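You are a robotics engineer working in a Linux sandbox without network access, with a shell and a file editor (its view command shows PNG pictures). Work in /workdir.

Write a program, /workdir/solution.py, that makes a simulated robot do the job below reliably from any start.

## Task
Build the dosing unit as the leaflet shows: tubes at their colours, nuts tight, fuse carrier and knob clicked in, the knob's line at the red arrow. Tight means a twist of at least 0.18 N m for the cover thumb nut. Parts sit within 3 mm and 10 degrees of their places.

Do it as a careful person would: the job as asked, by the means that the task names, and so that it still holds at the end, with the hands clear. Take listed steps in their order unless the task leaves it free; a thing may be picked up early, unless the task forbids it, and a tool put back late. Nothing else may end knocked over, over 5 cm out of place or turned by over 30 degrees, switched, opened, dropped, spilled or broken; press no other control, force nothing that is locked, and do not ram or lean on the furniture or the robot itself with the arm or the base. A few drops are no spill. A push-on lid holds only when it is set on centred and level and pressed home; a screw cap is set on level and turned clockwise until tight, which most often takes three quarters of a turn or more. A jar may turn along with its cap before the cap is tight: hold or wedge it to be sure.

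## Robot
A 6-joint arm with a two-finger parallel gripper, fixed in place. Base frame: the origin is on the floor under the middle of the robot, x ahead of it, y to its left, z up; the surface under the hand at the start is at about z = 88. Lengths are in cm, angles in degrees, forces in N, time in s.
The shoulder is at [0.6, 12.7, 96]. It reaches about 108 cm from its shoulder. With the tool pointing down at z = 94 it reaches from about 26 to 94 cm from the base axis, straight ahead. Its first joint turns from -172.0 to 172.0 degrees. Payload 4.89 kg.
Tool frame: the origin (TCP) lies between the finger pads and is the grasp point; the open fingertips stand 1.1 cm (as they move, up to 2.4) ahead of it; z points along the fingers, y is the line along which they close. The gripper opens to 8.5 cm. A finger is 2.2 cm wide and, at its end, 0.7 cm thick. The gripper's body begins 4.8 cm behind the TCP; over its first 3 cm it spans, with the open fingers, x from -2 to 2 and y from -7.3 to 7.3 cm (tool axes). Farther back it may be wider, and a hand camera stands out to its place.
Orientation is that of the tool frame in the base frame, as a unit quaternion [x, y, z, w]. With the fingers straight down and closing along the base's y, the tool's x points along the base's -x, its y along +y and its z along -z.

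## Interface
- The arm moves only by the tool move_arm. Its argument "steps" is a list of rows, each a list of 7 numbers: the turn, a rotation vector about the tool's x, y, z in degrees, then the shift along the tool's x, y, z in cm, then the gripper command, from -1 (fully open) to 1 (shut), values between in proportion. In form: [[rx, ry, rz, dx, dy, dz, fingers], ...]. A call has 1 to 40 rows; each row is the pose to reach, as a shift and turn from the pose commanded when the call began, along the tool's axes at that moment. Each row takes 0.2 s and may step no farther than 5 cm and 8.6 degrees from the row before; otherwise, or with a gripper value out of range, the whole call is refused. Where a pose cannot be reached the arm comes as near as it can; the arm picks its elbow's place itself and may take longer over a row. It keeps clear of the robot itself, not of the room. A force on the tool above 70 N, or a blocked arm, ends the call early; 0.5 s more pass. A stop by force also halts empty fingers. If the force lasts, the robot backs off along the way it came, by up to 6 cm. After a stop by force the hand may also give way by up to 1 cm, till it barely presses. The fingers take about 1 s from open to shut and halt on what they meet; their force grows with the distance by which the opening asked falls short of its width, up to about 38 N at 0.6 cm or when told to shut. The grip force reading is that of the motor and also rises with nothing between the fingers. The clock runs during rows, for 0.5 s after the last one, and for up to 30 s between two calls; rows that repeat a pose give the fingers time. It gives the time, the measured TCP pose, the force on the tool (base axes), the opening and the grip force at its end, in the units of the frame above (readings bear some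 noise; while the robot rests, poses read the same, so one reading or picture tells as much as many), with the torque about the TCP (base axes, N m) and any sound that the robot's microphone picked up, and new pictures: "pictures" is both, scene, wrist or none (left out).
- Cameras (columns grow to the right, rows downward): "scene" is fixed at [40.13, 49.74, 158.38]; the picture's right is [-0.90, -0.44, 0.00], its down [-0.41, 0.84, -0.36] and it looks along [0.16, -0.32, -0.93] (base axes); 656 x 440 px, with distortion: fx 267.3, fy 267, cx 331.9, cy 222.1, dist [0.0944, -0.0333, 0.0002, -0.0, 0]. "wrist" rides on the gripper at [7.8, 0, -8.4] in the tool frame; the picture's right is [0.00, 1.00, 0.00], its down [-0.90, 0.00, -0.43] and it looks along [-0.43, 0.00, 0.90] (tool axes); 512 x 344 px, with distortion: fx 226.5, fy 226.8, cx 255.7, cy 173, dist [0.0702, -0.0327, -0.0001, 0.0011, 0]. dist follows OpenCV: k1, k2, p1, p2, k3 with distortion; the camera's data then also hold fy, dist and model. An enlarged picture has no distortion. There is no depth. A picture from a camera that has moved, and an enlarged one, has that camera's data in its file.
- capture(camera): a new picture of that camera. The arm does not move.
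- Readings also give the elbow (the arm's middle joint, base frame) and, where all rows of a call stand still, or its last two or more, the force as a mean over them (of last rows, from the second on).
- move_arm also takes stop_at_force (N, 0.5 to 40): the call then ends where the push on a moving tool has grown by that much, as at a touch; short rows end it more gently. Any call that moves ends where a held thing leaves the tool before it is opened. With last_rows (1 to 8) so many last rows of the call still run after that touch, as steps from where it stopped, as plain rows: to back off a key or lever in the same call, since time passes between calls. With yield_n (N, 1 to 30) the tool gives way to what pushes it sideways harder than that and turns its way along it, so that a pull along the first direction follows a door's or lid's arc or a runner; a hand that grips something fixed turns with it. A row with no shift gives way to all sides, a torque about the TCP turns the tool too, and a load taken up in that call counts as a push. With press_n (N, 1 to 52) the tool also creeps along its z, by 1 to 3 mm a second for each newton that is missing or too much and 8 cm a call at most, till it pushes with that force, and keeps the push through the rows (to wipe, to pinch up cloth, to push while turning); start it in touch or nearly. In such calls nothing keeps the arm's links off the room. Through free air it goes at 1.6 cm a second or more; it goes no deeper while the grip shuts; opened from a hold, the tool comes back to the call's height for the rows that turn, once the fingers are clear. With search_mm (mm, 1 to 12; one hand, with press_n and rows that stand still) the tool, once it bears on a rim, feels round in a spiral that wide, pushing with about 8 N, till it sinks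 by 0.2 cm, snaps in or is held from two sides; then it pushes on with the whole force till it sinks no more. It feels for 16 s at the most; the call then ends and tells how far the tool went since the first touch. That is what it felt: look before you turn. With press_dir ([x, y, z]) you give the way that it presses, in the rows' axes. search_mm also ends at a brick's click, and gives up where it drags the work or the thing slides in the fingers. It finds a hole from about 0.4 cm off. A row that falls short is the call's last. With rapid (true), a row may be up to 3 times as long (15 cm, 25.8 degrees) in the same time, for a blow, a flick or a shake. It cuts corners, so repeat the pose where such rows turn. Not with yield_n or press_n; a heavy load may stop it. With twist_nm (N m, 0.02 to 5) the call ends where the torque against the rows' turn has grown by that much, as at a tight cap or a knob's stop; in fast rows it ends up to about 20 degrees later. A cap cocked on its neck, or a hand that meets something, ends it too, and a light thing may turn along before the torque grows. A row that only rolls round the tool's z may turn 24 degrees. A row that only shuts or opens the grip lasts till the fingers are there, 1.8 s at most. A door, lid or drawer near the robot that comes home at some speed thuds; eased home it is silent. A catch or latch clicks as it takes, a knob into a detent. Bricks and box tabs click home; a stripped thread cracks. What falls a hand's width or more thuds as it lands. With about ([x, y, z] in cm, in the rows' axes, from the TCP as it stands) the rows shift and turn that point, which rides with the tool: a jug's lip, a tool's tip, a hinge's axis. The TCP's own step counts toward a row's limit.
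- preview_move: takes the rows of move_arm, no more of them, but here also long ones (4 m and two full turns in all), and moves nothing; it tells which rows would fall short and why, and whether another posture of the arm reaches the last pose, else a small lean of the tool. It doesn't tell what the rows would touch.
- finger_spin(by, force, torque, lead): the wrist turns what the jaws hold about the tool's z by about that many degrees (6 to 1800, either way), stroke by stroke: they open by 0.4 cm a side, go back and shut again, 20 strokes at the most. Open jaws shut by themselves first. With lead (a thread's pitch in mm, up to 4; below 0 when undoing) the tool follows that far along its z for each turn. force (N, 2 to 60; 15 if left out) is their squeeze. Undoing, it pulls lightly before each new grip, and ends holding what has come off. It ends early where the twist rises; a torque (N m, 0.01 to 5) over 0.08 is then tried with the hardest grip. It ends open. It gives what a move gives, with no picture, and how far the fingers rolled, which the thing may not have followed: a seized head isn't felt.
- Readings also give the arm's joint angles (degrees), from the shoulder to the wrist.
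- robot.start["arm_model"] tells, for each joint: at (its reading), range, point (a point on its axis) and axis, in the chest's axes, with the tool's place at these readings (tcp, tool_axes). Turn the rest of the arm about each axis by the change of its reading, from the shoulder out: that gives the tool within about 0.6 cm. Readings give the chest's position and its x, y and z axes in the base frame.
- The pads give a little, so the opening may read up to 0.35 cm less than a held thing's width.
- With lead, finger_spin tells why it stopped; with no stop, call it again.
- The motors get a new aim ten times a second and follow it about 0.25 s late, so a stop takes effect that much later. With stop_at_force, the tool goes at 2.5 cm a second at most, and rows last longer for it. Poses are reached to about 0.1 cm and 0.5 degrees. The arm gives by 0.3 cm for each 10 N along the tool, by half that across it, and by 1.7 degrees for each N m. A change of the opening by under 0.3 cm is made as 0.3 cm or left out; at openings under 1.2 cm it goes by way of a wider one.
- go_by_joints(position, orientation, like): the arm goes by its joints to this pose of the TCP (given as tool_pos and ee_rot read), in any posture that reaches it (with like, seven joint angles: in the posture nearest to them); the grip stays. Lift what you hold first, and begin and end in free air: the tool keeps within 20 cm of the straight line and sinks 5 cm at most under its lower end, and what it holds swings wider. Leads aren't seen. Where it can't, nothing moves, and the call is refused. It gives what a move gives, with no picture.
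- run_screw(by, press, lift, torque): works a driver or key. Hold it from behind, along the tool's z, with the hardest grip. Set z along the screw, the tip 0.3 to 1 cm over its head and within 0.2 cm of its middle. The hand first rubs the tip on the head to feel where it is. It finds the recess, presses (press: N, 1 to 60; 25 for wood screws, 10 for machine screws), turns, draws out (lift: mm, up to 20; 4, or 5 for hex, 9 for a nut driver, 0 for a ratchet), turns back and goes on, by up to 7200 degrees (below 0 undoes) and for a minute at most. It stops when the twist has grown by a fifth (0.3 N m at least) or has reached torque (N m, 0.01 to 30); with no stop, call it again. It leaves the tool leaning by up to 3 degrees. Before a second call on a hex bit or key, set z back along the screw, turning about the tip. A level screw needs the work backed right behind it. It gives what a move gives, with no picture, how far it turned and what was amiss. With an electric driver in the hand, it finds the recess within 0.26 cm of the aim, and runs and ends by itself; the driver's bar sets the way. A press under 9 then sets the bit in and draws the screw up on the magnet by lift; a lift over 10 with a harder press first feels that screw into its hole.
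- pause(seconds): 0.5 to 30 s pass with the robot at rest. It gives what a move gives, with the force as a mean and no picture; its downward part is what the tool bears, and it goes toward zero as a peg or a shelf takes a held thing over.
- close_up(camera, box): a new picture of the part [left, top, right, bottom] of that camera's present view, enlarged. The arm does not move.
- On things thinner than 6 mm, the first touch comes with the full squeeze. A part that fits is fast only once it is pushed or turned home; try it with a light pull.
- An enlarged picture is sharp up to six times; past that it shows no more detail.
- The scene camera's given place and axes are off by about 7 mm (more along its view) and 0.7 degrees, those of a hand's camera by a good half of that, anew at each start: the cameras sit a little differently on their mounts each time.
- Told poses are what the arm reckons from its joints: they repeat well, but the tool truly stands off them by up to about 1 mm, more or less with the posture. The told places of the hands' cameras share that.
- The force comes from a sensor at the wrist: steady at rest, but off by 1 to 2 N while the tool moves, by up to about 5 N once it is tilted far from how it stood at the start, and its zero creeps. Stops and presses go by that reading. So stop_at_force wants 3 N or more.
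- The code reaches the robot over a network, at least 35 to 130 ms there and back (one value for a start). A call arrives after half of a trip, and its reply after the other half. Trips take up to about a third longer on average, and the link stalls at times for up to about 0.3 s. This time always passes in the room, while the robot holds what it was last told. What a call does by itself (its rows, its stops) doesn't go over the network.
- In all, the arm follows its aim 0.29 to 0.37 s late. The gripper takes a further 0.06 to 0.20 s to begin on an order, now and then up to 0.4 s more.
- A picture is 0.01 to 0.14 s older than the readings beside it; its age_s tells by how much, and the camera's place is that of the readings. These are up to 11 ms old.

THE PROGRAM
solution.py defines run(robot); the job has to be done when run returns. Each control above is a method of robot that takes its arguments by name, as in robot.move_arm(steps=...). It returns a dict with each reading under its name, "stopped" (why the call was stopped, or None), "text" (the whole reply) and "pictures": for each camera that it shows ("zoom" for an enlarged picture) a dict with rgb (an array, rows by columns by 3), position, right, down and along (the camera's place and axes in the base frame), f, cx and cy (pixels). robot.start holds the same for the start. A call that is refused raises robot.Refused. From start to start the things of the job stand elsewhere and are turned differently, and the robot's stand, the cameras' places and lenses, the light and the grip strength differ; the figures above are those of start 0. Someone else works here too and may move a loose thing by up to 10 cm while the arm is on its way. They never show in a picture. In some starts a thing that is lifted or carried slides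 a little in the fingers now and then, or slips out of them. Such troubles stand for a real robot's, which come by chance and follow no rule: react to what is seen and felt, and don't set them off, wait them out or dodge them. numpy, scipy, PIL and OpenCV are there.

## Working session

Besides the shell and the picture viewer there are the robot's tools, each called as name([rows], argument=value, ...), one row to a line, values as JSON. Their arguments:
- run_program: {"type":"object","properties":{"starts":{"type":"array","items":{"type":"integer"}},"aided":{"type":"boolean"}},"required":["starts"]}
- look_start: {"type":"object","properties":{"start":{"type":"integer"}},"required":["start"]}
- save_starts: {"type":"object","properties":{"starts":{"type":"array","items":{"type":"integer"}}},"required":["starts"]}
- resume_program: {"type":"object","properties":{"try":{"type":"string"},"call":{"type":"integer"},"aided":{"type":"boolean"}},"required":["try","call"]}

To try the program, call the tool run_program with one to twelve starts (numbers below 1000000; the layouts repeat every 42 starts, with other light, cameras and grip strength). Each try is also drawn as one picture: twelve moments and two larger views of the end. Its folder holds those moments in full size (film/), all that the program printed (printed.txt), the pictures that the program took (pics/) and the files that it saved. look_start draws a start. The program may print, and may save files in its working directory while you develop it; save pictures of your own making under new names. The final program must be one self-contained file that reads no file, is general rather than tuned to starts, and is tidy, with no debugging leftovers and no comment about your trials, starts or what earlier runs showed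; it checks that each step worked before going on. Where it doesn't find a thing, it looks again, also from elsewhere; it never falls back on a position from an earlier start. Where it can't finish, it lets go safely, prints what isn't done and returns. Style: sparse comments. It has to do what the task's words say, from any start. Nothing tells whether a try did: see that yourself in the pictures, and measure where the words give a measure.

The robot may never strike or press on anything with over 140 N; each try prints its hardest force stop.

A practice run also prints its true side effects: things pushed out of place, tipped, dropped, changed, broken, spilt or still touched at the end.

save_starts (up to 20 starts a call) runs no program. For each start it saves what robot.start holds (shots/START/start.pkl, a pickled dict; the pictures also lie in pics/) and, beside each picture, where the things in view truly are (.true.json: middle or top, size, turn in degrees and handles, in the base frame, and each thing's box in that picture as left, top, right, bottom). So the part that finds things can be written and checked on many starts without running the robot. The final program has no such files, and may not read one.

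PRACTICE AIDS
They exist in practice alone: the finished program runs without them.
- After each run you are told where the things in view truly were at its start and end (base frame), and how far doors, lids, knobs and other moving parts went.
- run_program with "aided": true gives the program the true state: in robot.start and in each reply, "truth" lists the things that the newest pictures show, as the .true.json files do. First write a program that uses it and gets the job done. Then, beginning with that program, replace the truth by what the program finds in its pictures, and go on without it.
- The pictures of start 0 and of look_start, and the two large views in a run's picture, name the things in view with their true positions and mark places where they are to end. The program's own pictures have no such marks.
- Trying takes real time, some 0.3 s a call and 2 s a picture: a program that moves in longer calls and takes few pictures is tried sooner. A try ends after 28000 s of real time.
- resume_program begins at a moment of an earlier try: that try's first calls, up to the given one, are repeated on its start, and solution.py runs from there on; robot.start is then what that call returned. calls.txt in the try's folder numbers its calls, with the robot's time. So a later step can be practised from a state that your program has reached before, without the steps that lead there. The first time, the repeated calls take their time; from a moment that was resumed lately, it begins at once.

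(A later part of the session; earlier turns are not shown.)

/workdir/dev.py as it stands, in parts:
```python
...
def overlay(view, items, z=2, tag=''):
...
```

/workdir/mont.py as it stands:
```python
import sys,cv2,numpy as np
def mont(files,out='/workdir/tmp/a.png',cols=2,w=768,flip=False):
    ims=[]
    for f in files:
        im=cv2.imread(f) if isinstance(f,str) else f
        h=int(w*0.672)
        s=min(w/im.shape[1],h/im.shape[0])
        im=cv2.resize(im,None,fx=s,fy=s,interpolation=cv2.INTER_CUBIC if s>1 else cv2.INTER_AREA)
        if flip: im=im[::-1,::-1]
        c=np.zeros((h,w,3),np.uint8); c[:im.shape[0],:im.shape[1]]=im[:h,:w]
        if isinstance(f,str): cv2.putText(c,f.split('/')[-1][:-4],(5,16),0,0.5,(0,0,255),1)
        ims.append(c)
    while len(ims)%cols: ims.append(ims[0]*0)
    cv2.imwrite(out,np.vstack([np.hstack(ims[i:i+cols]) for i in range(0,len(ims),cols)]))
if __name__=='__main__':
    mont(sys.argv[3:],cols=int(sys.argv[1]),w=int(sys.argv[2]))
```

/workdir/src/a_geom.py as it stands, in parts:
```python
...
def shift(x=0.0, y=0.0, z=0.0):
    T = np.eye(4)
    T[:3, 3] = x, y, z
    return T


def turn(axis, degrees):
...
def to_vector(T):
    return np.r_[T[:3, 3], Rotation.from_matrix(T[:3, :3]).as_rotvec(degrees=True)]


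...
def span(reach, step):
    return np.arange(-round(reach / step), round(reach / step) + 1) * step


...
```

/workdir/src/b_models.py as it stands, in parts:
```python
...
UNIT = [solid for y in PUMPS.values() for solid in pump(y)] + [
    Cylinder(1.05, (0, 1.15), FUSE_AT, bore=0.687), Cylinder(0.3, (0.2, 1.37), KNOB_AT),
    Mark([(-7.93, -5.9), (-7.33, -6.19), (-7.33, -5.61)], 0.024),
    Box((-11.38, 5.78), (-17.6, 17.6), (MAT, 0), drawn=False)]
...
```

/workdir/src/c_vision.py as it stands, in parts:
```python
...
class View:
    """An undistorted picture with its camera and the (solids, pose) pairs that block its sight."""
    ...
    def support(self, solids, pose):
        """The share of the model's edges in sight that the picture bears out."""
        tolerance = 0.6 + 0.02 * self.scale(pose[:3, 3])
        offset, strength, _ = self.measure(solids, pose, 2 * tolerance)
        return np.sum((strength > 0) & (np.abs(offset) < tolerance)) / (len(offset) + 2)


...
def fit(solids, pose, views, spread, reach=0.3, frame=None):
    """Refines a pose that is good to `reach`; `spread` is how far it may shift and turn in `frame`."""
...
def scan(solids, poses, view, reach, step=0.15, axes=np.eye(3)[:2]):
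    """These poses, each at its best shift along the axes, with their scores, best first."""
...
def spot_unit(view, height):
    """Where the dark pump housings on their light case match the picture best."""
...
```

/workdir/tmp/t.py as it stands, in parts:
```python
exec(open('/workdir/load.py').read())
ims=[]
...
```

```bash
cd /workdir && cat src/g_job.py; cat hooks.py dev.py load.py build.py
```

```text
# ---------------------------------------------------------------- the job

SURFACE, SURE = 88.0, 0.55
STATIONS = [(7, -14), (7, 12), (7, 36), (-12, 32), (-28, 30), (-28, 0), (-28, -30), (-12, -32), (7, -38)]
SPOTS = grid([-21, -3, 11], [-32, -26, -12, 0, 12, 26, 32])
SLIGHT = (0, 10, -10, 20, -20, 30, -30)
STEEP = (*SLIGHT, 45, -45, 60, -60, 90, -90, 120, -120)


class Mishap(Exception):
    """An attempt went wrong, and another may work."""


class Stuck(Exception):
    """A step can't be done."""


class Job:
    def __init__(self, robot):
        self.arm, self.finder = Arm(robot), None
        self.loose, self.fitted = [], []
        self.held = None
        self.last_seen = np.zeros(3)

    # ------------------------------------------------------------ looking

    def find_unit(self):
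        """Finds the unit and the hand camera's error; from here on, poses are in the unit's frame."""
        arm, height = self.arm, SURFACE - TABLE
        for aside in (0, -35, 35, 0):
            score, guess = max((spot_unit(view, height) for view in (arm.overview(), arm.look())), key=lambda f: f[0])
            if score > 0.55:
                arm.move(guess @ down((-7, 0, 15), 0), rest=1)
                view = arm.look()
                guess = spot_unit(view, height)[1]
                for _, guess in scan(UNIT, [guess @ turn('z', a) for a in span(4, 1)], view, 1.5)[:1]:
                    guess = fit(UNIT, guess, [view], [1, 1, 1, 0.5, 0.5, 2], 0.6)
                if view.support(UNIT, guess) > 0.45:
                    break
            arm.move(down((55, aside, SURFACE + 35), 0), rest=1)
        else:
            raise Stuck('the unit is not in sight')
        case = apply(guess, grid([-10.3, -9.3], [-15, -12, -9, -2, 0, 2, 9, 12, 15], [0]))
        self.finder = Finder(np.median(sample(view.smooth, view.project(case[view.sees(case)])[None])[0], 0))
        guess, views = shift(*guess[:3, 3]) @ turn('z', heading(guess[:, 0])), []
        for at, yaw, lean in (((-3, 5, 11), -70, 25), ((-2, 0, 10), 0, -15), ((-3, -5, 11), 70, 25), ((-1, 0, 11), 0, 20)):
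            arm.move(guess @ down(at, yaw, lean), rest=2)
            views += [arm.look(apply(guess, (-4, y, 0)), 7) for y in (-6, 6)]
        arm.origin, arm.mount = fit_mount(guess, views)

    def look(self, point, radius):
        near = [part.model for part in self.fitted if norm(part.at - point) < 9]
        return self.arm.look(point, radius, [(UNIT, np.eye(4)), *near])

    def missing(self, kind):
        return sum(part.kind is kind for part in self.loose + self.fitted) < kind.count

    def inspect(self, kind, lead):
        """Takes a close look at a lead and notes the part, if it is there."""
        part = self.finder.examine(kind, self.look(lead, kind.zoom), lead)
        if part is None or part.support < SURE:
            return None
        self.loose = [other for other in self.loose if other.kind is not kind or not part.covers(other.at)] + [part]
        return part

    def glance(self):
        view = self.arm.look(blockers=[(UNIT, np.eye(4))])
        for kind in filter(self.missing, KINDS.values()):
            for lead in self.finder.leads(kind, view):
                known = any(part.covers(lead) for part in self.loose if part.kind is kind or kind.name in ('roller', 'nut'))
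                if self.missing(kind) and not known and lead[0] < 23 and abs(lead[1]) < 58 and view.sees(lead[None])[0]:
                    self.inspect(kind, lead)

    def survey(self, enough, yaws=(0, 90, -90)):
        """Looks from here and then from all over the bench, until it has seen enough."""
        self.glance()
        for yaw in yaws:
            stations, last = list(STATIONS), self.last_seen[:2]
            while stations and not enough():
                last = min(stations, key=lambda station: norm(np.subtract(station, last)))
                stations.remove(last)
                pose = down((*last, 12), yaw) @ shift(x=-LENS[0])
                while posture(pose, self.arm.shoulder)[0] < 1.5:
                    pose = shift(*unit(self.arm.shoulder - pose[:3, 3])[:2] / 2) @ pose
                self.travel(pose, OPEN)
                self.glance()

    def unit_error(self, view, place):
        """How far the unit seems to stand off in this view, about this place."""
        return fit(UNIT, np.eye(4), [view], [0.1, 0.1, 0.01, 0.01, 0.01, 0.03], 0.15, place)

    # ------------------------------------------------------------ handling

    def relief(self, without=None):
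        return Relief([part for part in self.loose + self.fitted if part is not without], self.arm.shoulder)

    def move(self, *goals, **options):
        """A move that notices the loss of the part in the hand."""
        free = self.arm.move(*goals, **options)
        if self.held and self.arm.width < 0.7:
            self.held, self.last_seen = None, self.arm.pose[:3, 3]
            raise Mishap('it left the fingers')
        return free

    def travel(self, goal, width=None):
        load = fingers(self.arm.width)
        load = np.vstack([load, apply(self.held.pose, self.held.kind.sparse) if self.held else fingers(width)])
        if not self.move(*self.relief().route(self.arm.pose, goal, load), width=width, rest=1):
            raise Mishap('the arm was stopped on its way')

    def set_downs(self, relief, part, rest):
        """Poses on the free, level spots of the bench that are nearest to a part."""
        around = grid(*[span(part.kind.size + 1, 0.5)] * 2, [0])
        free = [spot for spot in np.c_[SPOTS, ground(SPOTS)] if np.abs(relief.above(relief.wide, spot + around)).max() < 0.1]
        free.sort(key=lambda spot: norm(spot - part.at) + 2 * max(spot[0], 0))
        yaws = AROUND if tilt(rest) < 30 else (-20, 0, 20)
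        return [shift(*spot) @ turn('z', yaw) @ rest for spot in free[:4] for yaw in yaws]

    def choose(self, parts, seats):
        """A plan that takes one of the parts to a seat, or else to a spot where it is easier to take."""
        kind, tool = parts[0].kind, self.arm.pose
        reliefs = [(self.relief(part), part) for part in parts]
        plans = [best_plan(relief, part, seats, [0] if kind.name == 'nut' else SLIGHT, tool)
                 for relief, part in reliefs if tilt(part.pose) < 30]
        for rest, _ in kind.rests:
            if all(plan is NO_PLAN for plan in plans):
                plans = [best_plan(relief, part, self.set_downs(relief, part, rest), STEEP, tool) for relief, part in reliefs]
        plan = min(plans, key=lambda plan: plan.cost)
        if plan is NO_PLAN:
            raise Stuck('there is no room to take it')
        return plan

    def approach(self, kind, seats):
        """Goes over a part of this kind and returns a plan made from a fresh look at it."""
        def known():
            return [part for part in self.loose if part.kind is kind]

        if not known():
            self.survey(known)
        if not known():
            raise Stuck('it is not in sight')
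        plan = self.choose(known(), seats)
        for _ in range(4):
            self.travel(shift(z=STANDOFF) @ plan.part.pose @ plan.grip, plan.width + (5 if kind.flat else 3))
            self.loose.remove(plan.part)
            self.last_seen = plan.part.at
            part = self.inspect(kind, plan.part.at)
            if part is None:
                raise Mishap('it is no longer there')
            plan = self.choose([part], seats)
            if np.all(apart(self.arm.pose, shift(z=STANDOFF) @ part.pose @ plan.grip) < (1.2, 22)):
                return plan
        raise Mishap('it looks different from every side')

    def grasp(self, plan):
        arm, pose = self.arm, plan.part.pose @ plan.grip
        arm.move(shift(z=2.5) @ pose, width=plan.width + APPROACH_GAP, rest=1)
        if not arm.move(pose, stop_at_force=8) and arm.pose[2, 3] > pose[2, 3] + 0.25:
            raise Mishap('the fingers met something')
        arm.move(width=0, rest=2)
        if abs(arm.width - plan.width) > 0.35:
            raise Mishap('the fingers did not close on it')
        self.loose.remove(plan.part)
        self.held = Part(plan.part.kind, inv(arm.pose) @ plan.part.pose)
        if not self.move(shift(z=STANDOFF) @ pose, step=1.5):
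            raise Mishap('it did not come up')

    def release(self):
        arm, self.held = self.arm, None
        arm.move(width=min(arm.width + RELEASE_GAP, OPEN), rest=2)
        arm.move(shift(z=min(STANDOFF, max(12 - arm.pose[2, 3], 0))) @ arm.pose, step=1.5)

    def measure_hold(self):
        """Sees how the part now lies between the pads, and returns the view."""
        arm, kind = self.arm, self.held.kind
        pads, expected = arm.pose @ shift(z=fingertip(arm.width) - 0.6), arm.pose @ self.held.pose
        view = self.look(apply(expected, (0, 0, 0.5)), kind.zoom)
        swung = [pads @ turn('y', a) @ inv(pads) @ expected for a in span(36, 3 if kind.flat else 6)]
        guesses = [expected] + distinct(scan(kind.solids, swung, view, 1.2, 0.12, pads[:3, ::2].T), 1)
        poses = [fit(kind.solids, guess, [view], [0.15, 0.03, 0.15, 0.5, 3, 3], frame=pads) for guess in guesses]
        if abs((inv(arm.pose) @ poses[0])[2, 3] - self.held.pose[2, 3]) < 0.12 and not kind.flat:
            poses[0] = fit(kind.solids, expected, [view], [0.15, 0.03, 0.003, 0.5, 3, 3], frame=pads)
        supports = [view.support(kind.solids, pose) for pose in poses]
        best = -1 if supports[-1] > supports[0] + 0.08 else 0
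        self.held = Part(kind, inv(arm.pose) @ poses[best], supports[best])
        view.blockers.append((kind.solids, poses[best]))
        return view

    def hover(self, goal, rise):
        """Brings the part over its goal and returns a view from there."""
        for _ in range(3):
            self.travel(shift(z=rise) @ goal @ inv(self.held.pose))
            view = self.measure_hold()
            if np.all(apart(self.arm.pose @ self.held.pose, shift(z=rise) @ goal) < (0.3, 3)):
                break
        return view

    def lower(self, goal, rise, force=8):
        """Lowers the part until it bears, and tells how far above the goal that is."""
        pose = goal @ inv(self.held.pose)
        self.move(shift(z=rise) @ pose)
        self.move(shift(z=-0.2 - 0.035 * force) @ pose, step=0.3, stop_at_force=force)
        return self.arm.pose[2, 3] - pose[2, 3]

    def set_down(self, goal):
        kind = self.held.kind
        self.hover(goal, 1.5)
        self.lower(goal, 1.5, 4)
        self.release()
        self.loose.append(Part(kind, goal))

    def recover(self):
        """Frees the hand after a mishap; a part that it still holds is put on a free spot."""
        try:
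            if self.held:
                relief, part = self.relief(), Part(self.held.kind, self.arm.pose @ self.held.pose)
                goals = np.array([goal for rest, _ in part.kind.rests for goal in self.set_downs(relief, part, rest)])
                if len(goals):
                    costs = relief.cost(goals @ inv(self.held.pose), self.arm.width)
                    return self.set_down(goals[costs.argmin()])
        except Mishap:
            pass
        self.release()

    # ------------------------------------------------------------ assembling

    def insert(self, seat, rise, proud):
        """Lowers the part on to its seat, where it may stand `proud` at the most."""
        for _ in range(3):
            view = self.hover(seat, rise)
            if self.held.support < 0.4:
                raise Mishap('it lies badly in the fingers')
            if self.lower(self.unit_error(view, seat) @ seat, rise, 6) < proud:
                return
            self.move(shift(z=rise) @ seat @ inv(self.held.pose), step=1)
        raise Mishap('it did not go on')

    def tighten(self, seat):
        arm, zero = self.arm, 0.0
        self.held = None
        for _ in range(14):
            pose = down((*seat[:2, 3], arm.pose[2, 3]), heading(arm.pose[:, 1]) - 90)
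            pose[2, 3] = max(pose[2, 3], seat[2, 3] + fingertip(2.5) + 0.3)
            arm.move(width=3.4)
            arm.move(pose)
            arm.spin(-ROLL_LIMIT - arm.roll, 3.4)
            zero = arm.reply['wrist_torque'][2]
            if not arm.spin(2 * ROLL_LIMIT, 0, lead=0.1, twist_nm=0.08):
                break
        if arm.roll > 0:
            arm.spin(-180, 3.4)
        most = 0
        for _ in range(30):
            arm.spin(4, 0, step=2.1)
            most = max(most, abs(arm.reply['wrist_torque'][2] - zero))
            if most > 0.25:
                break
        return most > 0.2

    def click(self, kind, seat):
        """Presses the part home, first as it is held and then with the shut fingertips."""
        arm = self.arm
        if 'snap' not in arm.heard:
            self.move(shift(z=-0.7) @ seat @ inv(self.held.pose), step=0.15, stop_at_force=18)
        self.release()
        for force in (30, 40):
            if 'snap' not in arm.heard:
                pose = down(apply(seat, (0, 0, kind.height + fingertip(0))), heading(arm.pose[:, 1]) - 90)
                arm.move(shift(z=2.5) @ pose, width=0, rest=3)
                arm.move(shift(z=-1.5) @ pose, step=0.2, stop_at_force=force)
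                if force == 40 and 'snap' not in arm.heard:
                    arm.move(rest=12, press_n=52)
                arm.move(shift(z=3) @ pose)
        return 'snap' in arm.heard

    def seated(self, kind, seat):
        """Looks at a part that was let go of on its seat, and notes it as fitted or as loose."""
        self.arm.move(width=OPEN)
        view = self.look(apply(seat, (0, 0, 1)), kind.zoom)
        turns = kind.rests[0][1] if kind.name in ('nut', 'knob') else [0]
        spread = [0.1, 0.1, 0.2, 2, 2, 5] if kind.flat else [0.03, 0.03, 0.3, 1, 1, 5]
        guesses = distinct(scan(kind.solids, [seat @ turn('z', a) for a in turns], view, 1.8, 0.15, np.eye(3)[2:]), 1)
        poses = [fit(kind.solids, guess, [view], spread) for guess in [seat] + guesses]
        pose = max(poses, key=lambda pose: view.support(kind.solids, pose))
        support = view.support(kind.solids, pose)
        view.blockers.append((kind.solids, pose))
        part = Part(kind, inv(self.unit_error(view, seat)) @ pose, support)
        off = to_vector(inv(seat) @ part.pose)
        self.last_seen = part.at
        if support < 0.45:
            raise Mishap('it is not on its seat')
        if norm(off[:3]) > 0.3 or tilt(part.pose) > 6 or (abs(off[5]) > 9 and kind.name not in ('nut', 'roller', 'fuse')):
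            self.loose.append(part)
            raise Mishap('it sits askew')
        self.fitted.append(Part(kind, seat @ turn('z', off[5])))
        return self.fitted[-1].pose

    def install(self, name, seat):
        kind = KINDS[name]
        rise, proud, turns = FITTINGS[name.split()[-1]]
        seats = [seat @ turn('z', a) for a in turns]
        for _ in range(10):
            try:
                plan = self.approach(kind, seats)
                goal = plan.goal
                self.grasp(plan)
                if apart(goal, seat)[0] > 1:
                    self.set_down(goal)
                    continue
                self.arm.heard = ''
                self.insert(goal, rise, proud)
                if name in ('knob', 'fuse'):
                    if not self.click(kind, goal):
                        raise Stuck('it did not click')
                else:
                    if name == 'nut' and not self.tighten(goal):
                        raise Stuck('it did not come tight')
                    self.release()
                return self.seated(kind, goal)
            except Mishap as mishap:
                print(f'{name}: {mishap}')
                self.recover()
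        raise Stuck('it did not go on in ten attempts')

    def build(self):
        self.find_unit()
        self.survey(lambda: not any(map(self.missing, KINDS.values())), [0])
        rotors = [self.install('rotor', shift(0, y, 0.06)) for y in PUMPS.values()]
        for rotor, x in itertools.product(rotors, (PIN, -PIN)):
            self.install('roller', shift(*apply(rotor, (x, 0, 0.35))))
        for colour, y in PUMPS.items():
            self.install(colour + ' tube', shift(0, y, 0.8))
        for y in PUMPS.values():
            self.install('cover', shift(0, y, 2.6))
        for y in PUMPS.values():
            self.install('nut', shift(STUD, y, 2.9))
        self.install('knob', shift(*KNOB_AT, 0.2))
        self.install('fuse', shift(*FUSE_AT))


FITTINGS = {'rotor': (3.8, 0.3, (0, 180)), 'roller': (2.4, 0.35, AROUND), 'tube': (2.8, 0.3, [0]), 'cover': (2.2, 0.3, [0]),
            'nut': (1.9, 0.9, range(0, 360, 20)), 'knob': (2.0, 0.8, [0]), 'fuse': (1.9, 0.95, AROUND)}


def run(robot):
    Job(robot).build()
import os, traceback
cv2.setNumThreads(1)
SKIP_TURN = True
N = [0]; EVENTS = []; T0 = time.time()
LOGF = open('log.txt', 'w', buffering=1)
def log(*a): print(*a, file=LOGF)
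def keep(**k):
    with open('views.pkl', 'ab') as f: pickle.dump(dict(n=N[0], **k), f)
class Spy:
    def __init__(s, robot):
        s.r = robot; s.start = robot.start; s.Refused = robot.Refused
    def __getattr__(s, name):
        def call(**kw):
            t0 = time.time(); r = getattr(s.r, name)(**kw); N[0] += 1
            if name not in ('close_up', 'capture'):
                known = ('chest', 'elbow', 'joint', 'ee_rot', 'mean force', 'time_s', 'tool_pos', 'ft_force', 'wrist_torque', 'gripper_width', 'grasp_force')
                extra = ' | '.join(l.split('; the commanded')[0] for l in r['text'].split('\n') if not l.startswith(known))
                T = inv(JOB.arm.origin) @ from_vector(np.r_[r['tool_pos'], Rotation.from_quat(r['ee_rot']).as_rotvec(degrees=True)])
                log(f"  #{N[0]} ({time.time()-t0:.0f}s) t{r['time_s']:.0f}", *(f'{k[:6]}={len(v) if k == "steps" else v}' for k, v in kw.items()), T[:3, 3], f"y{wrap(heading(T[:,1])-90):.0f} l{180-tilt(T):.0f} j{r['joint angles'][-1]:.0f} F{r['ft_force']} M{r['wrist_torque'][2]} w{r['gripper_width']} g{r['grasp_force']}", extra)
            return r
        return call
def snap(view, items, tag, **k):
    cv2.imwrite(f'o{N[0]:04d}_{tag.split()[0]}.jpg', overlay(view, items, tag=f'{N[0]} {tag}'), [1, 80])
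    keep(tag=tag, png=cv2.imencode('.png', view.rgb)[1], camera=view.camera, f=view.f, centre=view.centre, tool=JOB.arm.pose, w=JOB.arm.width, fitted=[(p.kind.name, p.pose) for p in JOB.fitted], white=JOB.finder.white, **k)
def hook(cls):
    def deco(f):
        old = getattr(cls, f.__name__)
        setattr(cls, f.__name__, lambda self, *a, **k: f(self, lambda *b, **c: old(self, *b, **c), *a, **k))
    return deco
def pv(T): return f'{T[:3,3]} yaw{heading(T[:,0]) if tilt(T)<60 else heading(-T[:,2]):.1f} tilt{tilt(T):.1f}'
@hook(Finder)
def examine(self, old, kind, view, lead):
    p = old(kind, view, lead); log('examine', N[0], kind.name, lead, p and (pv(p.pose), round(float(p.support), 2)))
    snap(view, [p.model] if p else [], f'ex_{kind.name} {p.support if p else 0:.2f}', kind=kind.name, lead=lead, pose=p and p.pose); return p
@hook(Job)
def look(self, old, *a):
    self.view = old(*a); return self.view
@hook(Job)
def glance(self, old, *a):
    log('glance', N[0] + 1, [k.name for k in KINDS.values() if self.missing(k)]); return old(*a)
@hook(Job)
def choose(self, old, *a):
    p = old(*a); T = p.part.pose @ p.grip
    log('plan', f'{p.cost-p.width:.1f}', p.part.at, f'yaw{wrap(heading(T[:,1])-90):.0f} lean{180-tilt(T):.0f} tip', apply(p.grip, (0, 0, fingertip(p.width))), '->', pv(p.goal)); return p
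@hook(Job)
def measure_hold(self, old):
    h = self.held; v = old(); k = h.kind
    d = np.r_[apply(self.held.pose, k.anchor) - apply(h.pose, k.anchor), to_vector(self.held.pose @ inv(h.pose))[3:]]
    log('hold', N[0], k.name, d, round(self.held.support, 2))
    if norm(d[:3]) > .25 or abs(d[4]) > 4: EVENTS.append(f'{N[0]}:{k.name} slid {norm(d[:3]):.1f}/{d[4]:.0f}')
    b = v.blockers; v.blockers = b[:-1]
    snap(v, [(k.solids, self.arm.pose @ self.held.pose)], f'hold_{k.name} {self.held.support:.2f}', kind=k.name, before=h.pose, after=self.held.pose); v.blockers = b
    return v
@hook(Job)
def unit_error(self, old, view, place):
    e = old(view, place); log('unit', to_vector(inv(place) @ e @ place)[:3], round(view.support(UNIT, e), 2)); return e
@hook(Job)
def lower(self, old, *a, **k):
    r = old(*a, **k); log('lowered', round(r, 2)); return r
@hook(Job)
def seated(self, old, kind, seat):
    try: return old(kind, seat)
    finally:
        v = self.view; s, p = v.blockers.pop(); su = v.support(s, p)
        log('seated', N[0], kind.name, to_vector(inv(seat) @ p), round(su, 2)); snap(v, [(s, p)], f'seat_{kind.name} {su:.2f}', kind=kind.name, seat=seat, pose=p)
@hook(Job)
def tighten(self, old, seat):
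    if SKIP_TURN:
        seat[2, 3] += .55; return True
    return old(seat)
@hook(Job)
def install(self, old, name, seat):
    log('=====', name, seat[:3, 3], 'call', N[0], f'real {time.time()-T0:.0f} cpu {time.process_time():.0f}')
    keep(tag='state', name=name, origin=self.arm.origin, mount=self.arm.mount, white=self.finder.white, loose=[(p.kind.name, p.pose) for p in self.loose], fitted=[(p.kind.name, p.pose) for p in self.fitted])
    self.doing = name; return old(name, seat)
def _mishap(self, text):
    Exception.__init__(self, text); log('MISHAP', N[0], text); EVENTS.append(f'{N[0]}:{getattr(JOB, "doing", "")}: {text}')
Mishap.__init__ = _mishap
def run(robot):
    global JOB
    JOB = Job(Spy(robot)); end = 'DONE'
    try: JOB.build()
    except Exception as e:
        log(traceback.format_exc()); end = repr(e)
    log('END', end, len(JOB.fitted), EVENTS, f'real {time.time()-T0:.0f} cpu {time.process_time():.0f}')
    print(' ' * 3000, end, len(JOB.fitted), len(EVENTS))
# ---- dev helpers (not part of the final program)
import pickle, time
np.set_printoptions(suppress=True, linewidth=170, precision=2)
def overlay(view, items, z=2, tag=''):
    im = cv2.resize(view.rgb[:, :, ::-1], None, fx=z, fy=z, interpolation=cv2.INTER_CUBIC)
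    for solids, pose in items:
        e = view.outline(solids, pose); e = e[view.sees(apply(pose, e[:, :3]))]
        if not len(e): continue
        tol = 0.6 + 0.02 * view.scale(pose[:3, 3])
        uv, n = view.normals(e, pose); d, s = view.offsets(uv, n, 2 * tol)
        for p, h in zip(uv, (s > 0) & (abs(d) < tol)):
            cv2.circle(im, tuple((((p + .5) * z - .5) * 16).round().astype(int)), 20, (0, 255, 0) if h else (0, 0, 255), -1, cv2.LINE_AA, 4)
    cv2.putText(im, tag, (4, im.shape[0] - 12), 0, 1.3, (255, 0, 255), 3)
    return im
import glob,sys
sys.path.insert(0,'/workdir'); sys.path.insert(0,'/workdir/tmp')
for _p in sorted(glob.glob('/workdir/src/*.py'))+['/workdir/dev.py']:
    exec(compile(open(_p).read(),_p,'exec'))
from mont import mont
def undist(p):
    K=np.array([[p['f'],0,p['cx']],[0,p['fy'],p['cy']],[0,0,1]]); K2=K.copy(); K2[1,1]=p['f']
    return {**p,'rgb':cv2.undistort(p['rgb'],K,np.array(p['dist']),None,K2)}
def true_unit(s):
    from lay2 import frame
    R,o,t,a=frame(s%42)
    return shift(*o,94)@turn('z',a)@shift(-3.55,2.04)
def toolT(e):
    T=shift(*e['p']); T[:3,:3]=Rotation.from_quat(e['q']).as_matrix(); return T
def survey(run):
    L=pickle.load(open(run+'/log.pkl','rb')); info=[e for e in L if 'unit' in e][0]; U,M=info['unit'],info['mount']
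    import os; f=run.replace('runs/','tmp/cal_')+'.pkl'
    if os.path.exists(f): U,M=pickle.load(open(f,'rb'))
    es=[e for e in L if e.get('cam')=='wrist' and 'dist' not in e['pic']]
    return U,M,[View(e['pic'],U,M,[(hand(e['w']),inv(U)@toolT(e))]) for e in es],es
def truths(es,U):
    seen={}
    for e in es:
        for t in e['truth'] or []:
            if 'centre' in t: seen[(t['name'],tuple(np.round(t['centre'],0)))]={**t,'u':apply(inv(U),t['centre'])}
    return [t for k,t in sorted(seen.items())]
def getwhite(v,U):
    P=(grid([-10.3,-9.3],[-15,-12,-9,-2,0,2,9,12,15],[0]))
    return np.median(sample(v.smooth,v.project(P[v.sees(P)])[None])[0],0)
import sys,glob
parts=sorted(glob.glob('/workdir/src/*.py'))
open('/workdir/solution.py','w').write('\n\n'.join(open(p).read().rstrip('\n')+'\n' for p in parts+sys.argv[1:]))
```

```bash
cd /workdir && ls runs | tail -20; ls runs/013_start18 | head -100; grep -v '^  #' runs/013_start18/log.txt | cut -c1-200 | tail -120
```

```text
005_start0
006_start0
007_start0
008_start0
009_start0
010_start0
011_start1
011_start11
011_start18
011_start7
012_start19
012_start39
012_start44
012_start46
012_start52
012_start54
012_start65
012_start76
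013_start18
013_start39
calls.txt
film
film.png
log.txt
o0019_ex_rotor.jpg
o0020_ex_rotor.jpg
o0021_ex_knob.jpg
o0022_ex_cover.jpg
o0023_ex_nut.jpg
o0024_ex_nut.jpg
o0025_ex_nut.jpg
o0026_ex_roller.jpg
o0027_ex_roller.jpg
o0028_ex_roller.jpg
o0029_ex_roller.jpg
o0030_ex_roller.jpg
o0033_ex_blue.jpg
o0034_ex_rotor.jpg
o0035_ex_roller.jpg
o0036_ex_roller.jpg
o0039_ex_yellow.jpg
o0042_ex_pink.jpg
o0043_ex_nut.jpg
o0044_ex_roller.jpg
o0049_ex_fuse.jpg
o0050_ex_nut.jpg
o0053_ex_cover.jpg
o0054_ex_cover.jpg
o0055_ex_nut.jpg
o0057_ex_rotor.jpg
o0063_hold_rotor.jpg
o0069_seat_rotor.jpg
o0071_ex_rotor.jpg
o0077_hold_rotor.jpg
o0083_seat_rotor.jpg
o0085_ex_rotor.jpg
o0091_hold_rotor.jpg
o0097_seat_rotor.jpg
o0099_ex_roller.jpg
o0105_hold_roller.jpg
o0111_seat_roller.jpg
o0113_ex_roller.jpg
o0119_hold_roller.jpg
o0125_seat_roller.jpg
o0127_ex_roller.jpg
o0133_hold_roller.jpg
o0139_seat_roller.jpg
o0142_ex_roller.jpg
o0148_hold_roller.jpg
o0154_seat_roller.jpg
o0156_ex_roller.jpg
o0162_hold_roller.jpg
o0168_seat_roller.jpg
pics
printed.txt
solution.py
views.pkl
glance 38 ['pink tube', 'yellow tube', 'fuse', 'cover', 'nut', 'roller']
examine 39 yellow tube [ 4.8  37.74 -3.6 ] ('[ 3.56 32.49 -4.71] yaw-90.2 tilt1.7', 0.85)
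glance 41 ['pink tube', 'fuse', 'cover', 'nut', 'roller']
examine 42 pink tube [-7.86 37.77 -3.6 ] ('[-7.46 32.49 -4.77] yaw-89.8 tilt1.1', 0.93)
examine 43 nut [ 9.94 10.89 -3.9 ] None
examine 44 roller [ 1.02 22.66 -3.57] ('[ 1.04 22.79 -4.8 ] yaw3.5 tilt0.0', 0.99)
glance 46 ['fuse', 'cover', 'nut']
glance 48 ['fuse', 'cover', 'nut']
examine 49 fuse [ -4.53 -34.02  -2.82] ('[ -5.42 -33.93  -3.97] yaw142.6 tilt90.0', 0.9)
examine 50 nut [  2.07 -34.1   -3.9 ] ('[  2.8  -34.21  -4.8 ] yaw-1.5 tilt0.0', 0.13)
glance 52 ['cover', 'nut']
examine 53 cover [-11.47 -36.68  -5.7 ] ('[-12.37 -36.38  -4.96] yaw-95.7 tilt13.0', 0.84)
examine 54 cover [  3.37 -32.79  -4.5 ] ('[  3.65 -33.47  -4.96] yaw90.0 tilt0.3', 0.84)
examine 55 nut [  3.35 -23.01  -3.9 ] ('[  4.01 -22.76  -4.8 ] yaw17.3 tilt0.0', 0.92)
===== rotor [ 0.   11.8   0.06] call 55 real 92 cpu 30
plan 0.8 [16.71  8.82 -3.46] yaw38 lean0 tip [0.   0.   0.65] -> [ 0.   11.8   0.06] yaw0.0 tilt0.0
examine 57 rotor [16.71  8.82 -3.46] ('[16.75  8.79 -4.81] yaw38.3 tilt0.0', 0.92)
plan 0.7 [16.75  8.79 -3.46] yaw38 lean0 tip [0.   0.   0.65] -> [ 0.   11.8   0.06] yaw0.0 tilt0.0
hold 63 rotor [ 0.04 -0.02  0.    0.07 -0.21 -0.07] 0.82
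unit [ 0.02 -0.01 -0.01] 0.91
lowered 0.06
unit [ 0.01  0.   -0.01] 0.92
seated 69 rotor [ 0.03  0.    0.03 -0.04 -0.18 -0.13] 0.88
===== rotor [0.   0.   0.06] call 69 real 128 cpu 33
plan 1.4 [ 9.81  9.41 -3.45] yaw-34 lean0 tip [-0.    0.    0.65] -> [0.   0.   0.06] yaw180.0 tilt0.0
examine 71 rotor [ 9.81  9.41 -3.45] ('[ 9.84  9.38 -4.8 ] yaw145.7 tilt0.0', 0.87)
plan 1.3 [ 9.84  9.38 -3.45] yaw-34 lean0 tip [-0.    0.    0.65] -> [0.   0.   0.06] yaw180.0 tilt0.0
hold 77 rotor [-0.01 -0.    0.    0.11 -0.45  0.25] 0.83
unit [-0.03 -0.    0.01] 0.9
lowered 0.0
unit [-0.04  0.02  0.01] 0.94
seated 83 rotor [-0.02  0.02  0.04  0.05  0.05  0.41] 0.92
===== rotor [  0.   -11.8    0.06] call 83 real 161 cpu 36
plan 4.4 [ 9.64 -2.83 -3.46] yaw-108 lean10 tip [ 0.04 -0.    1.1 ] -> [  0.   -11.8    0.06] yaw0.0 tilt0.0
examine 85 rotor [ 9.64 -2.83 -3.46] ('[ 9.64 -2.8  -4.8 ] yaw72.1 tilt0.0', 0.87)
plan 4.0 [ 9.64 -2.8  -3.45] yaw-108 lean10 tip [ 0.04 -0.    1.1 ] -> [  0.   -11.8    0.06] yaw0.0 tilt0.0
hold 91 rotor [ 0.01  0.03  0.   -0.29 -0.05  0.11] 0.82
unit [ 0.06  0.   -0.01] 0.88
lowered 0.04
unit [ 0.05  0.02 -0.02] 0.92
seated 97 rotor [ 0.03  0.   -0.03 -0.07  0.71 -0.13] 0.84
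===== roller [ 1.8  11.8   0.41] call 97 real 198 cpu 39
plan 1.0 [ 1.04 22.79 -3.57] yaw-161 lean0 tip [-0.   -0.    0.69] -> [ 1.8  11.8   0.41] yaw-15.0 tilt0.0
examine 99 roller [ 1.04 22.79 -3.57] ('[ 1.08 22.81 -4.81] yaw-0.6 tilt0.0', 0.99)
plan 1.0 [ 1.08 22.81 -3.57] yaw-166 lean0 tip [-0.   -0.    0.69] -> [ 1.8  11.8   0.41] yaw-15.0 tilt0.0
hold 105 roller [-0.12  0.02  0.13 -0.02  2.45  0.13] 0.7
unit [ 0.06  0.01 -0.02] 0.91
lowered -0.1
unit [ 0.04  0.   -0.01] 0.79
seated 111 roller [ 0.01 -0.01  0.04 -0.01  0.16 -0.15] 0.85
===== roller [-1.8  11.8   0.41] call 111 real 235 cpu 45
plan 0.4 [14.69 17.92 -3.57] yaw-151 lean0 tip [-0.   -0.    0.69] -> [-1.8  11.8   0.41] yaw-30.0 tilt0.0
examine 113 roller [14.69 17.92 -3.57] ('[14.78 17.9  -4.81] yaw-0.8 tilt0.0', 0.98)
plan 0.3 [14.78 17.9  -3.57] yaw-151 lean0 tip [-0.   -0.    0.69] -> [-1.8  11.8   0.41] yaw-30.0 tilt0.0
hold 119 roller [-0.08  0.03  0.   -0.06  2.32 -0.03] 0.7
unit [ 0.07  0.02 -0.01] 0.89
lowered 0.11
unit [ 0.08  0.03 -0.02] 0.89
seated 125 roller [ 0.03 -0.01 -0.   -0.22  0.57 -2.24] 0.79
===== roller [-1.8  -0.01  0.41] call 125 real 271 cpu 49
plan 0.5 [ 8.73 19.28 -3.56] yaw-136 lean0 tip [-0.   -0.    0.69] -> [-1.8  -0.01  0.41] yaw-45.0 tilt0.0
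examine 127 roller [ 8.73 19.28 -3.56] ('[ 8.77 19.31 -4.8 ] yaw2.1 tilt0.0', 0.98)
plan 0.4 [ 8.77 19.31 -3.57] yaw-133 lean0 tip [-0.   -0.    0.69] -> [-1.8  -0.01  0.41] yaw-45.0 tilt0.0
hold 133 roller [-0.05 -0.02 -0.    0.4   2.16 -0.1 ] 0.71
unit [ 0.04  0.01 -0.01] 0.87
lowered 0.09
unit [ 0.04  0.03 -0.04] 0.91
seated 139 roller [-0.01  0.03  0.05 -0.19  0.17 -1.61] 0.84
===== roller [1.8  0.01 0.41] call 139 real 315 cpu 53
plan 1.2 [ 6.1  25.52 -3.56] yaw166 lean0 tip [-0.    0.    0.69] -> [1.8  0.01 0.41] yaw-165.0 tilt0.0
examine 142 roller [ 6.1  25.52 -3.56] ('[ 6.17 25.48 -4.8 ] yaw1.7 tilt0.0', 0.96)
plan 1.2 [ 6.17 25.48 -3.57] yaw167 lean0 tip [-0.    0.    0.69] -> [1.8  0.01 0.41] yaw-165.0 tilt0.0
hold 148 roller [-0.04  0.04  0.   -0.05 -0.54  0.68] 0.74
unit [-0.02  0.01 -0.01] 0.85
lowered 0.1
unit [-0.03  0.01 -0.  ] 0.92
seated 154 roller [ 0.02  0.04  0.12 -0.31 -0.24  1.51] 0.98
===== roller [  1.8  -11.8    0.41] call 154 real 365 cpu 57
plan 2.6 [ 8.53 15.39 -3.56] yaw0 lean10 tip [0.1  0.   0.66] -> [  1.8  -11.8    0.41] yaw180.0 tilt0.0
examine 156 roller [ 8.53 15.39 -3.56] ('[ 8.53 15.39 -4.8 ] yaw-0.6 tilt0.0', 0.97)
plan 2.5 [ 8.53 15.39 -3.56] yaw-1 lean10 tip [0.1  0.   0.66] -> [  1.8  -11.8    0.41] yaw180.0 tilt0.0
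hold 162 roller [ 0.06  0.01 -0.01 -0.25  2.23  0.18] 0.65
unit [-0.05  0.02 -0.01] 0.92
lowered 0.06
unit [-0.05 -0.01 -0.01] 0.85
seated 168 roller [ 0.01  0.04  0.08 -0.25  0.08 -3.35] 0.86
===== roller [ -1.8  -11.8    0.41] call 168 real 408 cpu 61
Traceback (most recent call last):
  File "solution.py", line 1327, in run
    try: JOB.build()
         ~~~~~~~~~^^
  File "solution.py", line 1211, in build
    self.install('roller', shift(*apply(rotor, (x, 0, 0.35))))
    ~~~~~~~~~~~~^^^^^^^^^^^^^^^^^^^^^^^^^^^^^^^^^^^^^^^^^^^^^^
  File "solution.py", line 1273, in <lambda>
    setattr(cls, f.__name__, lambda self, *a, **k: f(self, lambda *b, **c: old(self, *b, **c), *a, **k))
                                                   ~^^^^^^^^^^^^^^^^^^^^^^^^^^^^^^^^^^^^^^^^^^^^^^^^^^^
  File "solution.py", line 1320, in install
    self.doing = name; return old(name, seat)
                              ~~~^^^^^^^^^^^^
  File "solution.py", line 1273, in <lambda>
    setattr(cls, f.__name__, lambda self, *a, **k: f(self, lambda *b, **c: old(self, *b, **c), *a, **k))
                                                                           ~~~^^^^^^^^^^^^^^^
  File "solution.py", line 1185, in install
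    plan = self.approach(kind, seats)
  File "solution.py", line 1023, in approach
    plan = self.choose(known(), seats)
  File "solution.py", line 1273, in <lambda>
    setattr(cls, f.__name__, lambda self, *a, **k: f(self, lambda *b, **c: old(self, *b, **c), *a, **k))
                                                   ~^^^^^^^^^^^^^^^^^^^^^^^^^^^^^^^^^^^^^^^^^^^^^^^^^^^
  File "solution.py", line 1288, in choose
    p = old(*a); T = p.part.pose @ p.grip
  File "solution.py", line 1273, in <lambda>
    setattr(cls, f.__name__, lambda self, *a, **k: f(self, lambda *b, **c: old(self, *b, **c), *a, **k))
                                                                           ~~~^^^^^^^^^^^^^^^
  File "solution.py", line 1011, in choose
    raise Stuck('there is no room to take it')
<run_path>.Stuck: there is no room to take it

END Stuck('there is no room to take it') 8 [] real 409 cpu 62
```

```bash
cd /workdir && cat runs/013_start39/log.txt | cut -c1-200; ls runs/013_start39/pics
```

```text
  #4 (2s) t4 steps=7 [ 71.02  -8.48 109.05] y0 l0 j-19 F[0.0, 0.5, 0.2] M0.01 w8.53 g0.0 
  #6 (3s) t8 steps=7 [ 54.91  -0.05 122.92] y0 l0 j-16 F[0.0, 0.0, -0.2] M0.0 w8.53 g0.0 
  #9 (2s) t11 steps=7 [ 71.05  -8.53 109.01] y0 l0 j-19 F[0.6, -0.1, 0.2] M0.0 w8.53 g0.2 
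  #11 (3s) t15 steps=9 [ 54.93 -34.97 123.  ] y0 l0 j-48 F[0.4, 0.4, 0.2] M0.0 w8.53 g0.1 
  #14 (2s) t19 steps=9 [ 72.1   -7.46 108.92] y0 l0 j-18 F[0.4, 0.1, 0.6] M0.01 w8.53 g0.0 
  #16 (3s) t24 steps=12 [ 54.82  34.98 122.85] y-0 l0 j23 F[0.9, -0.2, -0.1] M0.0 w8.53 g0.0 
  #19 (3s) t29 steps=12 [ 71.08  -8.52 109.08] y0 l0 j-19 F[0.2, 0.4, -0.4] M-0.01 w8.53 g0.1 
  #21 (2s) t32 steps=7 [ 55.01   0.04 122.98] y-0 l0 j-16 F[1.0, 0.6, -0.2] M0.0 w8.53 g0.0 
Traceback (most recent call last):
  File "solution.py", line 1327, in run
    try: JOB.build()
         ~~~~~~~~~^^
  File "solution.py", line 1207, in build
    self.find_unit()
    ~~~~~~~~~~~~~~^^
  File "solution.py", line 923, in find_unit
    raise Stuck('the unit is not in sight')
<run_path>.Stuck: the unit is not in sight

END Stuck('the unit is not in sight') 0 [] real 41 cpu 13
000_scene.json
000_scene.png
000_wrist.json
000_wrist.png
001_wrist.json
001_wrist.png
002_zoom.json
002_zoom.png
003_zoom.json
003_zoom.png
005_zoom.json
005_zoom.png
008_zoom.json
008_zoom.png
009_zoom.json
009_zoom.png
011_zoom.json
011_zoom.png
014_zoom.json
014_zoom.png
015_zoom.json
015_zoom.png
017_zoom.json
017_zoom.png
020_zoom.json
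020_zoom.png
021_zoom.json
021_zoom.png
023_zoom.json
023_zoom.png
```

View /workdir/start0/pics/000_scene.png

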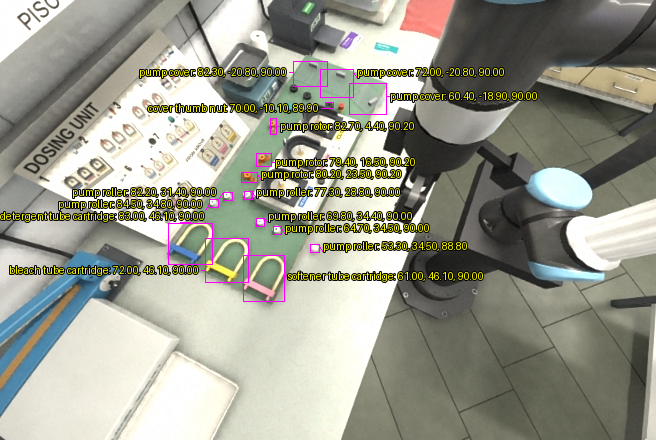

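```bash
cd /workdir && export OMP_NUM_THREADS=1 OPENBLAS_NUM_THREADS=1 && cat runs/013_start39/pics/005_zoom.json | head -30; cat > tmp/t1.py <<'E'
exec(open('/workdir/load.py').read())
import json
from PIL import Image
def pic(p):
    d=json.load(open(p+'.json')); d['rgb']=np.array(Image.open(p+'.png').convert('RGB')); return d
ims=[]
for n in ('005','011','017'):
    view=View(pic(f'runs/013_start39/pics/{n}_zoom'))
    s,guess=spot_unit(view,94)
    for _, guess in scan(UNIT, [guess @ turn('z', a) for a in span(4, 1)], view, 1.5)[:1]:
        guess = fit(UNIT, guess, [view], [1, 1, 1, 0.5, 0.5, 2], 0.6)
    print(s,to_vector(guess),view.support(UNIT,guess),[round(view.support(UNIT,guess@shift(x,y)),2) for x,y in ((1,0),(0,1),(3,3),(0,11.8))])
cv2.imwrite('tmp/a.png',overlay(view,[(UNIT,guess)]))
E
python3 tmp/t1.py; grep -v '^  #' runs/013_start18/log.txt | cut -c1-200 | head -24
```

```text
{"position": [63.38, -8.54, 117.55], "right": [0.0008, 1.0, 0.0005], "down": [0.9028, -0.0009, 0.4302], "along": [0.4302, 0.0, -0.9028], "f": 231.4, "cx": 256.7, "cy": 173.3, "age_s": 0.051}0.6614644 [78.49 -8.13 94.14  0.04 -0.01 -0.53] 0.3235053235053235 [np.float64(0.17), np.float64(0.25), np.float64(0.06), np.float64(0.25)]
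0.6607823 [78.49 -8.12 94.14 -0.    0.09 -0.62] 0.3194103194103194 [np.float64(0.17), np.float64(0.25), np.float64(0.05), np.float64(0.24)]
0.65707636 [78.46 -8.17 94.13  0.03 -0.08 -0.56] 0.32222222222222224 [np.float64(0.15), np.float64(0.24), np.float64(0.04), np.float64(0.25)]
glance 18 ['blue tube', 'pink tube', 'yellow tube', 'rotor', 'knob', 'fuse', 'cover', 'nut', 'roller']
examine 19 rotor [10.03  8.99 -3.45] ('[ 9.81  9.41 -4.8 ] yaw145.8 tilt0.0', 0.87)
examine 20 rotor [15.68  8.46 -3.45] ('[16.71  8.82 -4.81] yaw38.4 tilt0.0', 0.89)
examine 21 knob [ 12.35 -11.7   -3.65] ('[ 12.58 -11.73  -4.81] yaw161.2 tilt0.0', 0.95)
examine 22 cover [ 13.81 -32.06  -4.5 ] ('[ 13.83 -33.51  -4.88] yaw90.3 tilt0.3', 0.85)
examine 23 nut [  9.57 -22.57  -3.9 ] ('[  9.8  -22.77  -4.8 ] yaw17.3 tilt0.0', 0.93)
examine 24 nut [ 14.39 -21.67  -3.9 ] ('[ 15.59 -22.76  -4.8 ] yaw17.2 tilt0.0', 0.93)
examine 25 nut [ 17.41 -24.53  -3.9 ] ('[ 19.78 -26.52  -6.  ] yaw9.2 tilt0.0', 0.19)
examine 26 roller [ 6.04 25.43 -3.57] ('[ 6.1  25.52 -4.8 ] yaw1.1 tilt0.0', 0.94)
examine 27 roller [14.76 17.92 -3.57] ('[14.69 17.92 -4.8 ] yaw-1.1 tilt0.0', 0.92)
examine 28 roller [ 22.71 -22.75  -4.77] ('[ 24.34 -21.95  -5.11] yaw58.1 tilt90.0', 0.56)
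examine 29 roller [ 4.84 23.78 -3.57] ('[ 6.06 23.86 -3.91] yaw-36.0 tilt90.0', 0.51)
examine 30 roller [21.28 13.58 -4.77] ('[21.44 15.88 -5.11] yaw71.6 tilt90.0', 0.22)
glance 32 ['blue tube', 'pink tube', 'yellow tube', 'rotor', 'fuse', 'cover', 'nut', 'roller']
examine 33 blue tube [14.4  37.33 -3.6 ] ('[14.52 32.49 -4.8 ] yaw-90.0 tilt0.2', 0.91)
examine 34 rotor [ 9.52 -2.47 -3.45] ('[ 9.64 -2.83 -4.81] yaw72.1 tilt0.0', 0.81)
examine 35 roller [ 8.49 15.41 -3.57] ('[ 8.53 15.39 -4.8 ] yaw0.5 tilt0.0', 0.96)
examine 36 roller [ 8.64 19.31 -3.57] ('[ 8.73 19.28 -4.8 ] yaw-0.7 tilt0.0', 0.95)
glance 38 ['pink tube', 'yellow tube', 'fuse', 'cover', 'nut', 'roller']
examine 39 yellow tube [ 4.8  37.74 -3.6 ] ('[ 3.56 32.49 -4.71] yaw-90.2 tilt1.7', 0.85)
glance 41 ['pink tube', 'fuse', 'cover', 'nut', 'roller']
examine 42 pink tube [-7.86 37.77 -3.6 ] ('[-7.46 32.49 -4.77] yaw-89.8 tilt1.1', 0.93)
examine 43 nut [ 9.94 10.89 -3.9 ] None
examine 44 roller [ 1.02 22.66 -3.57] ('[ 1.04 22.79 -4.8 ] yaw3.5 tilt0.0', 0.99)
```

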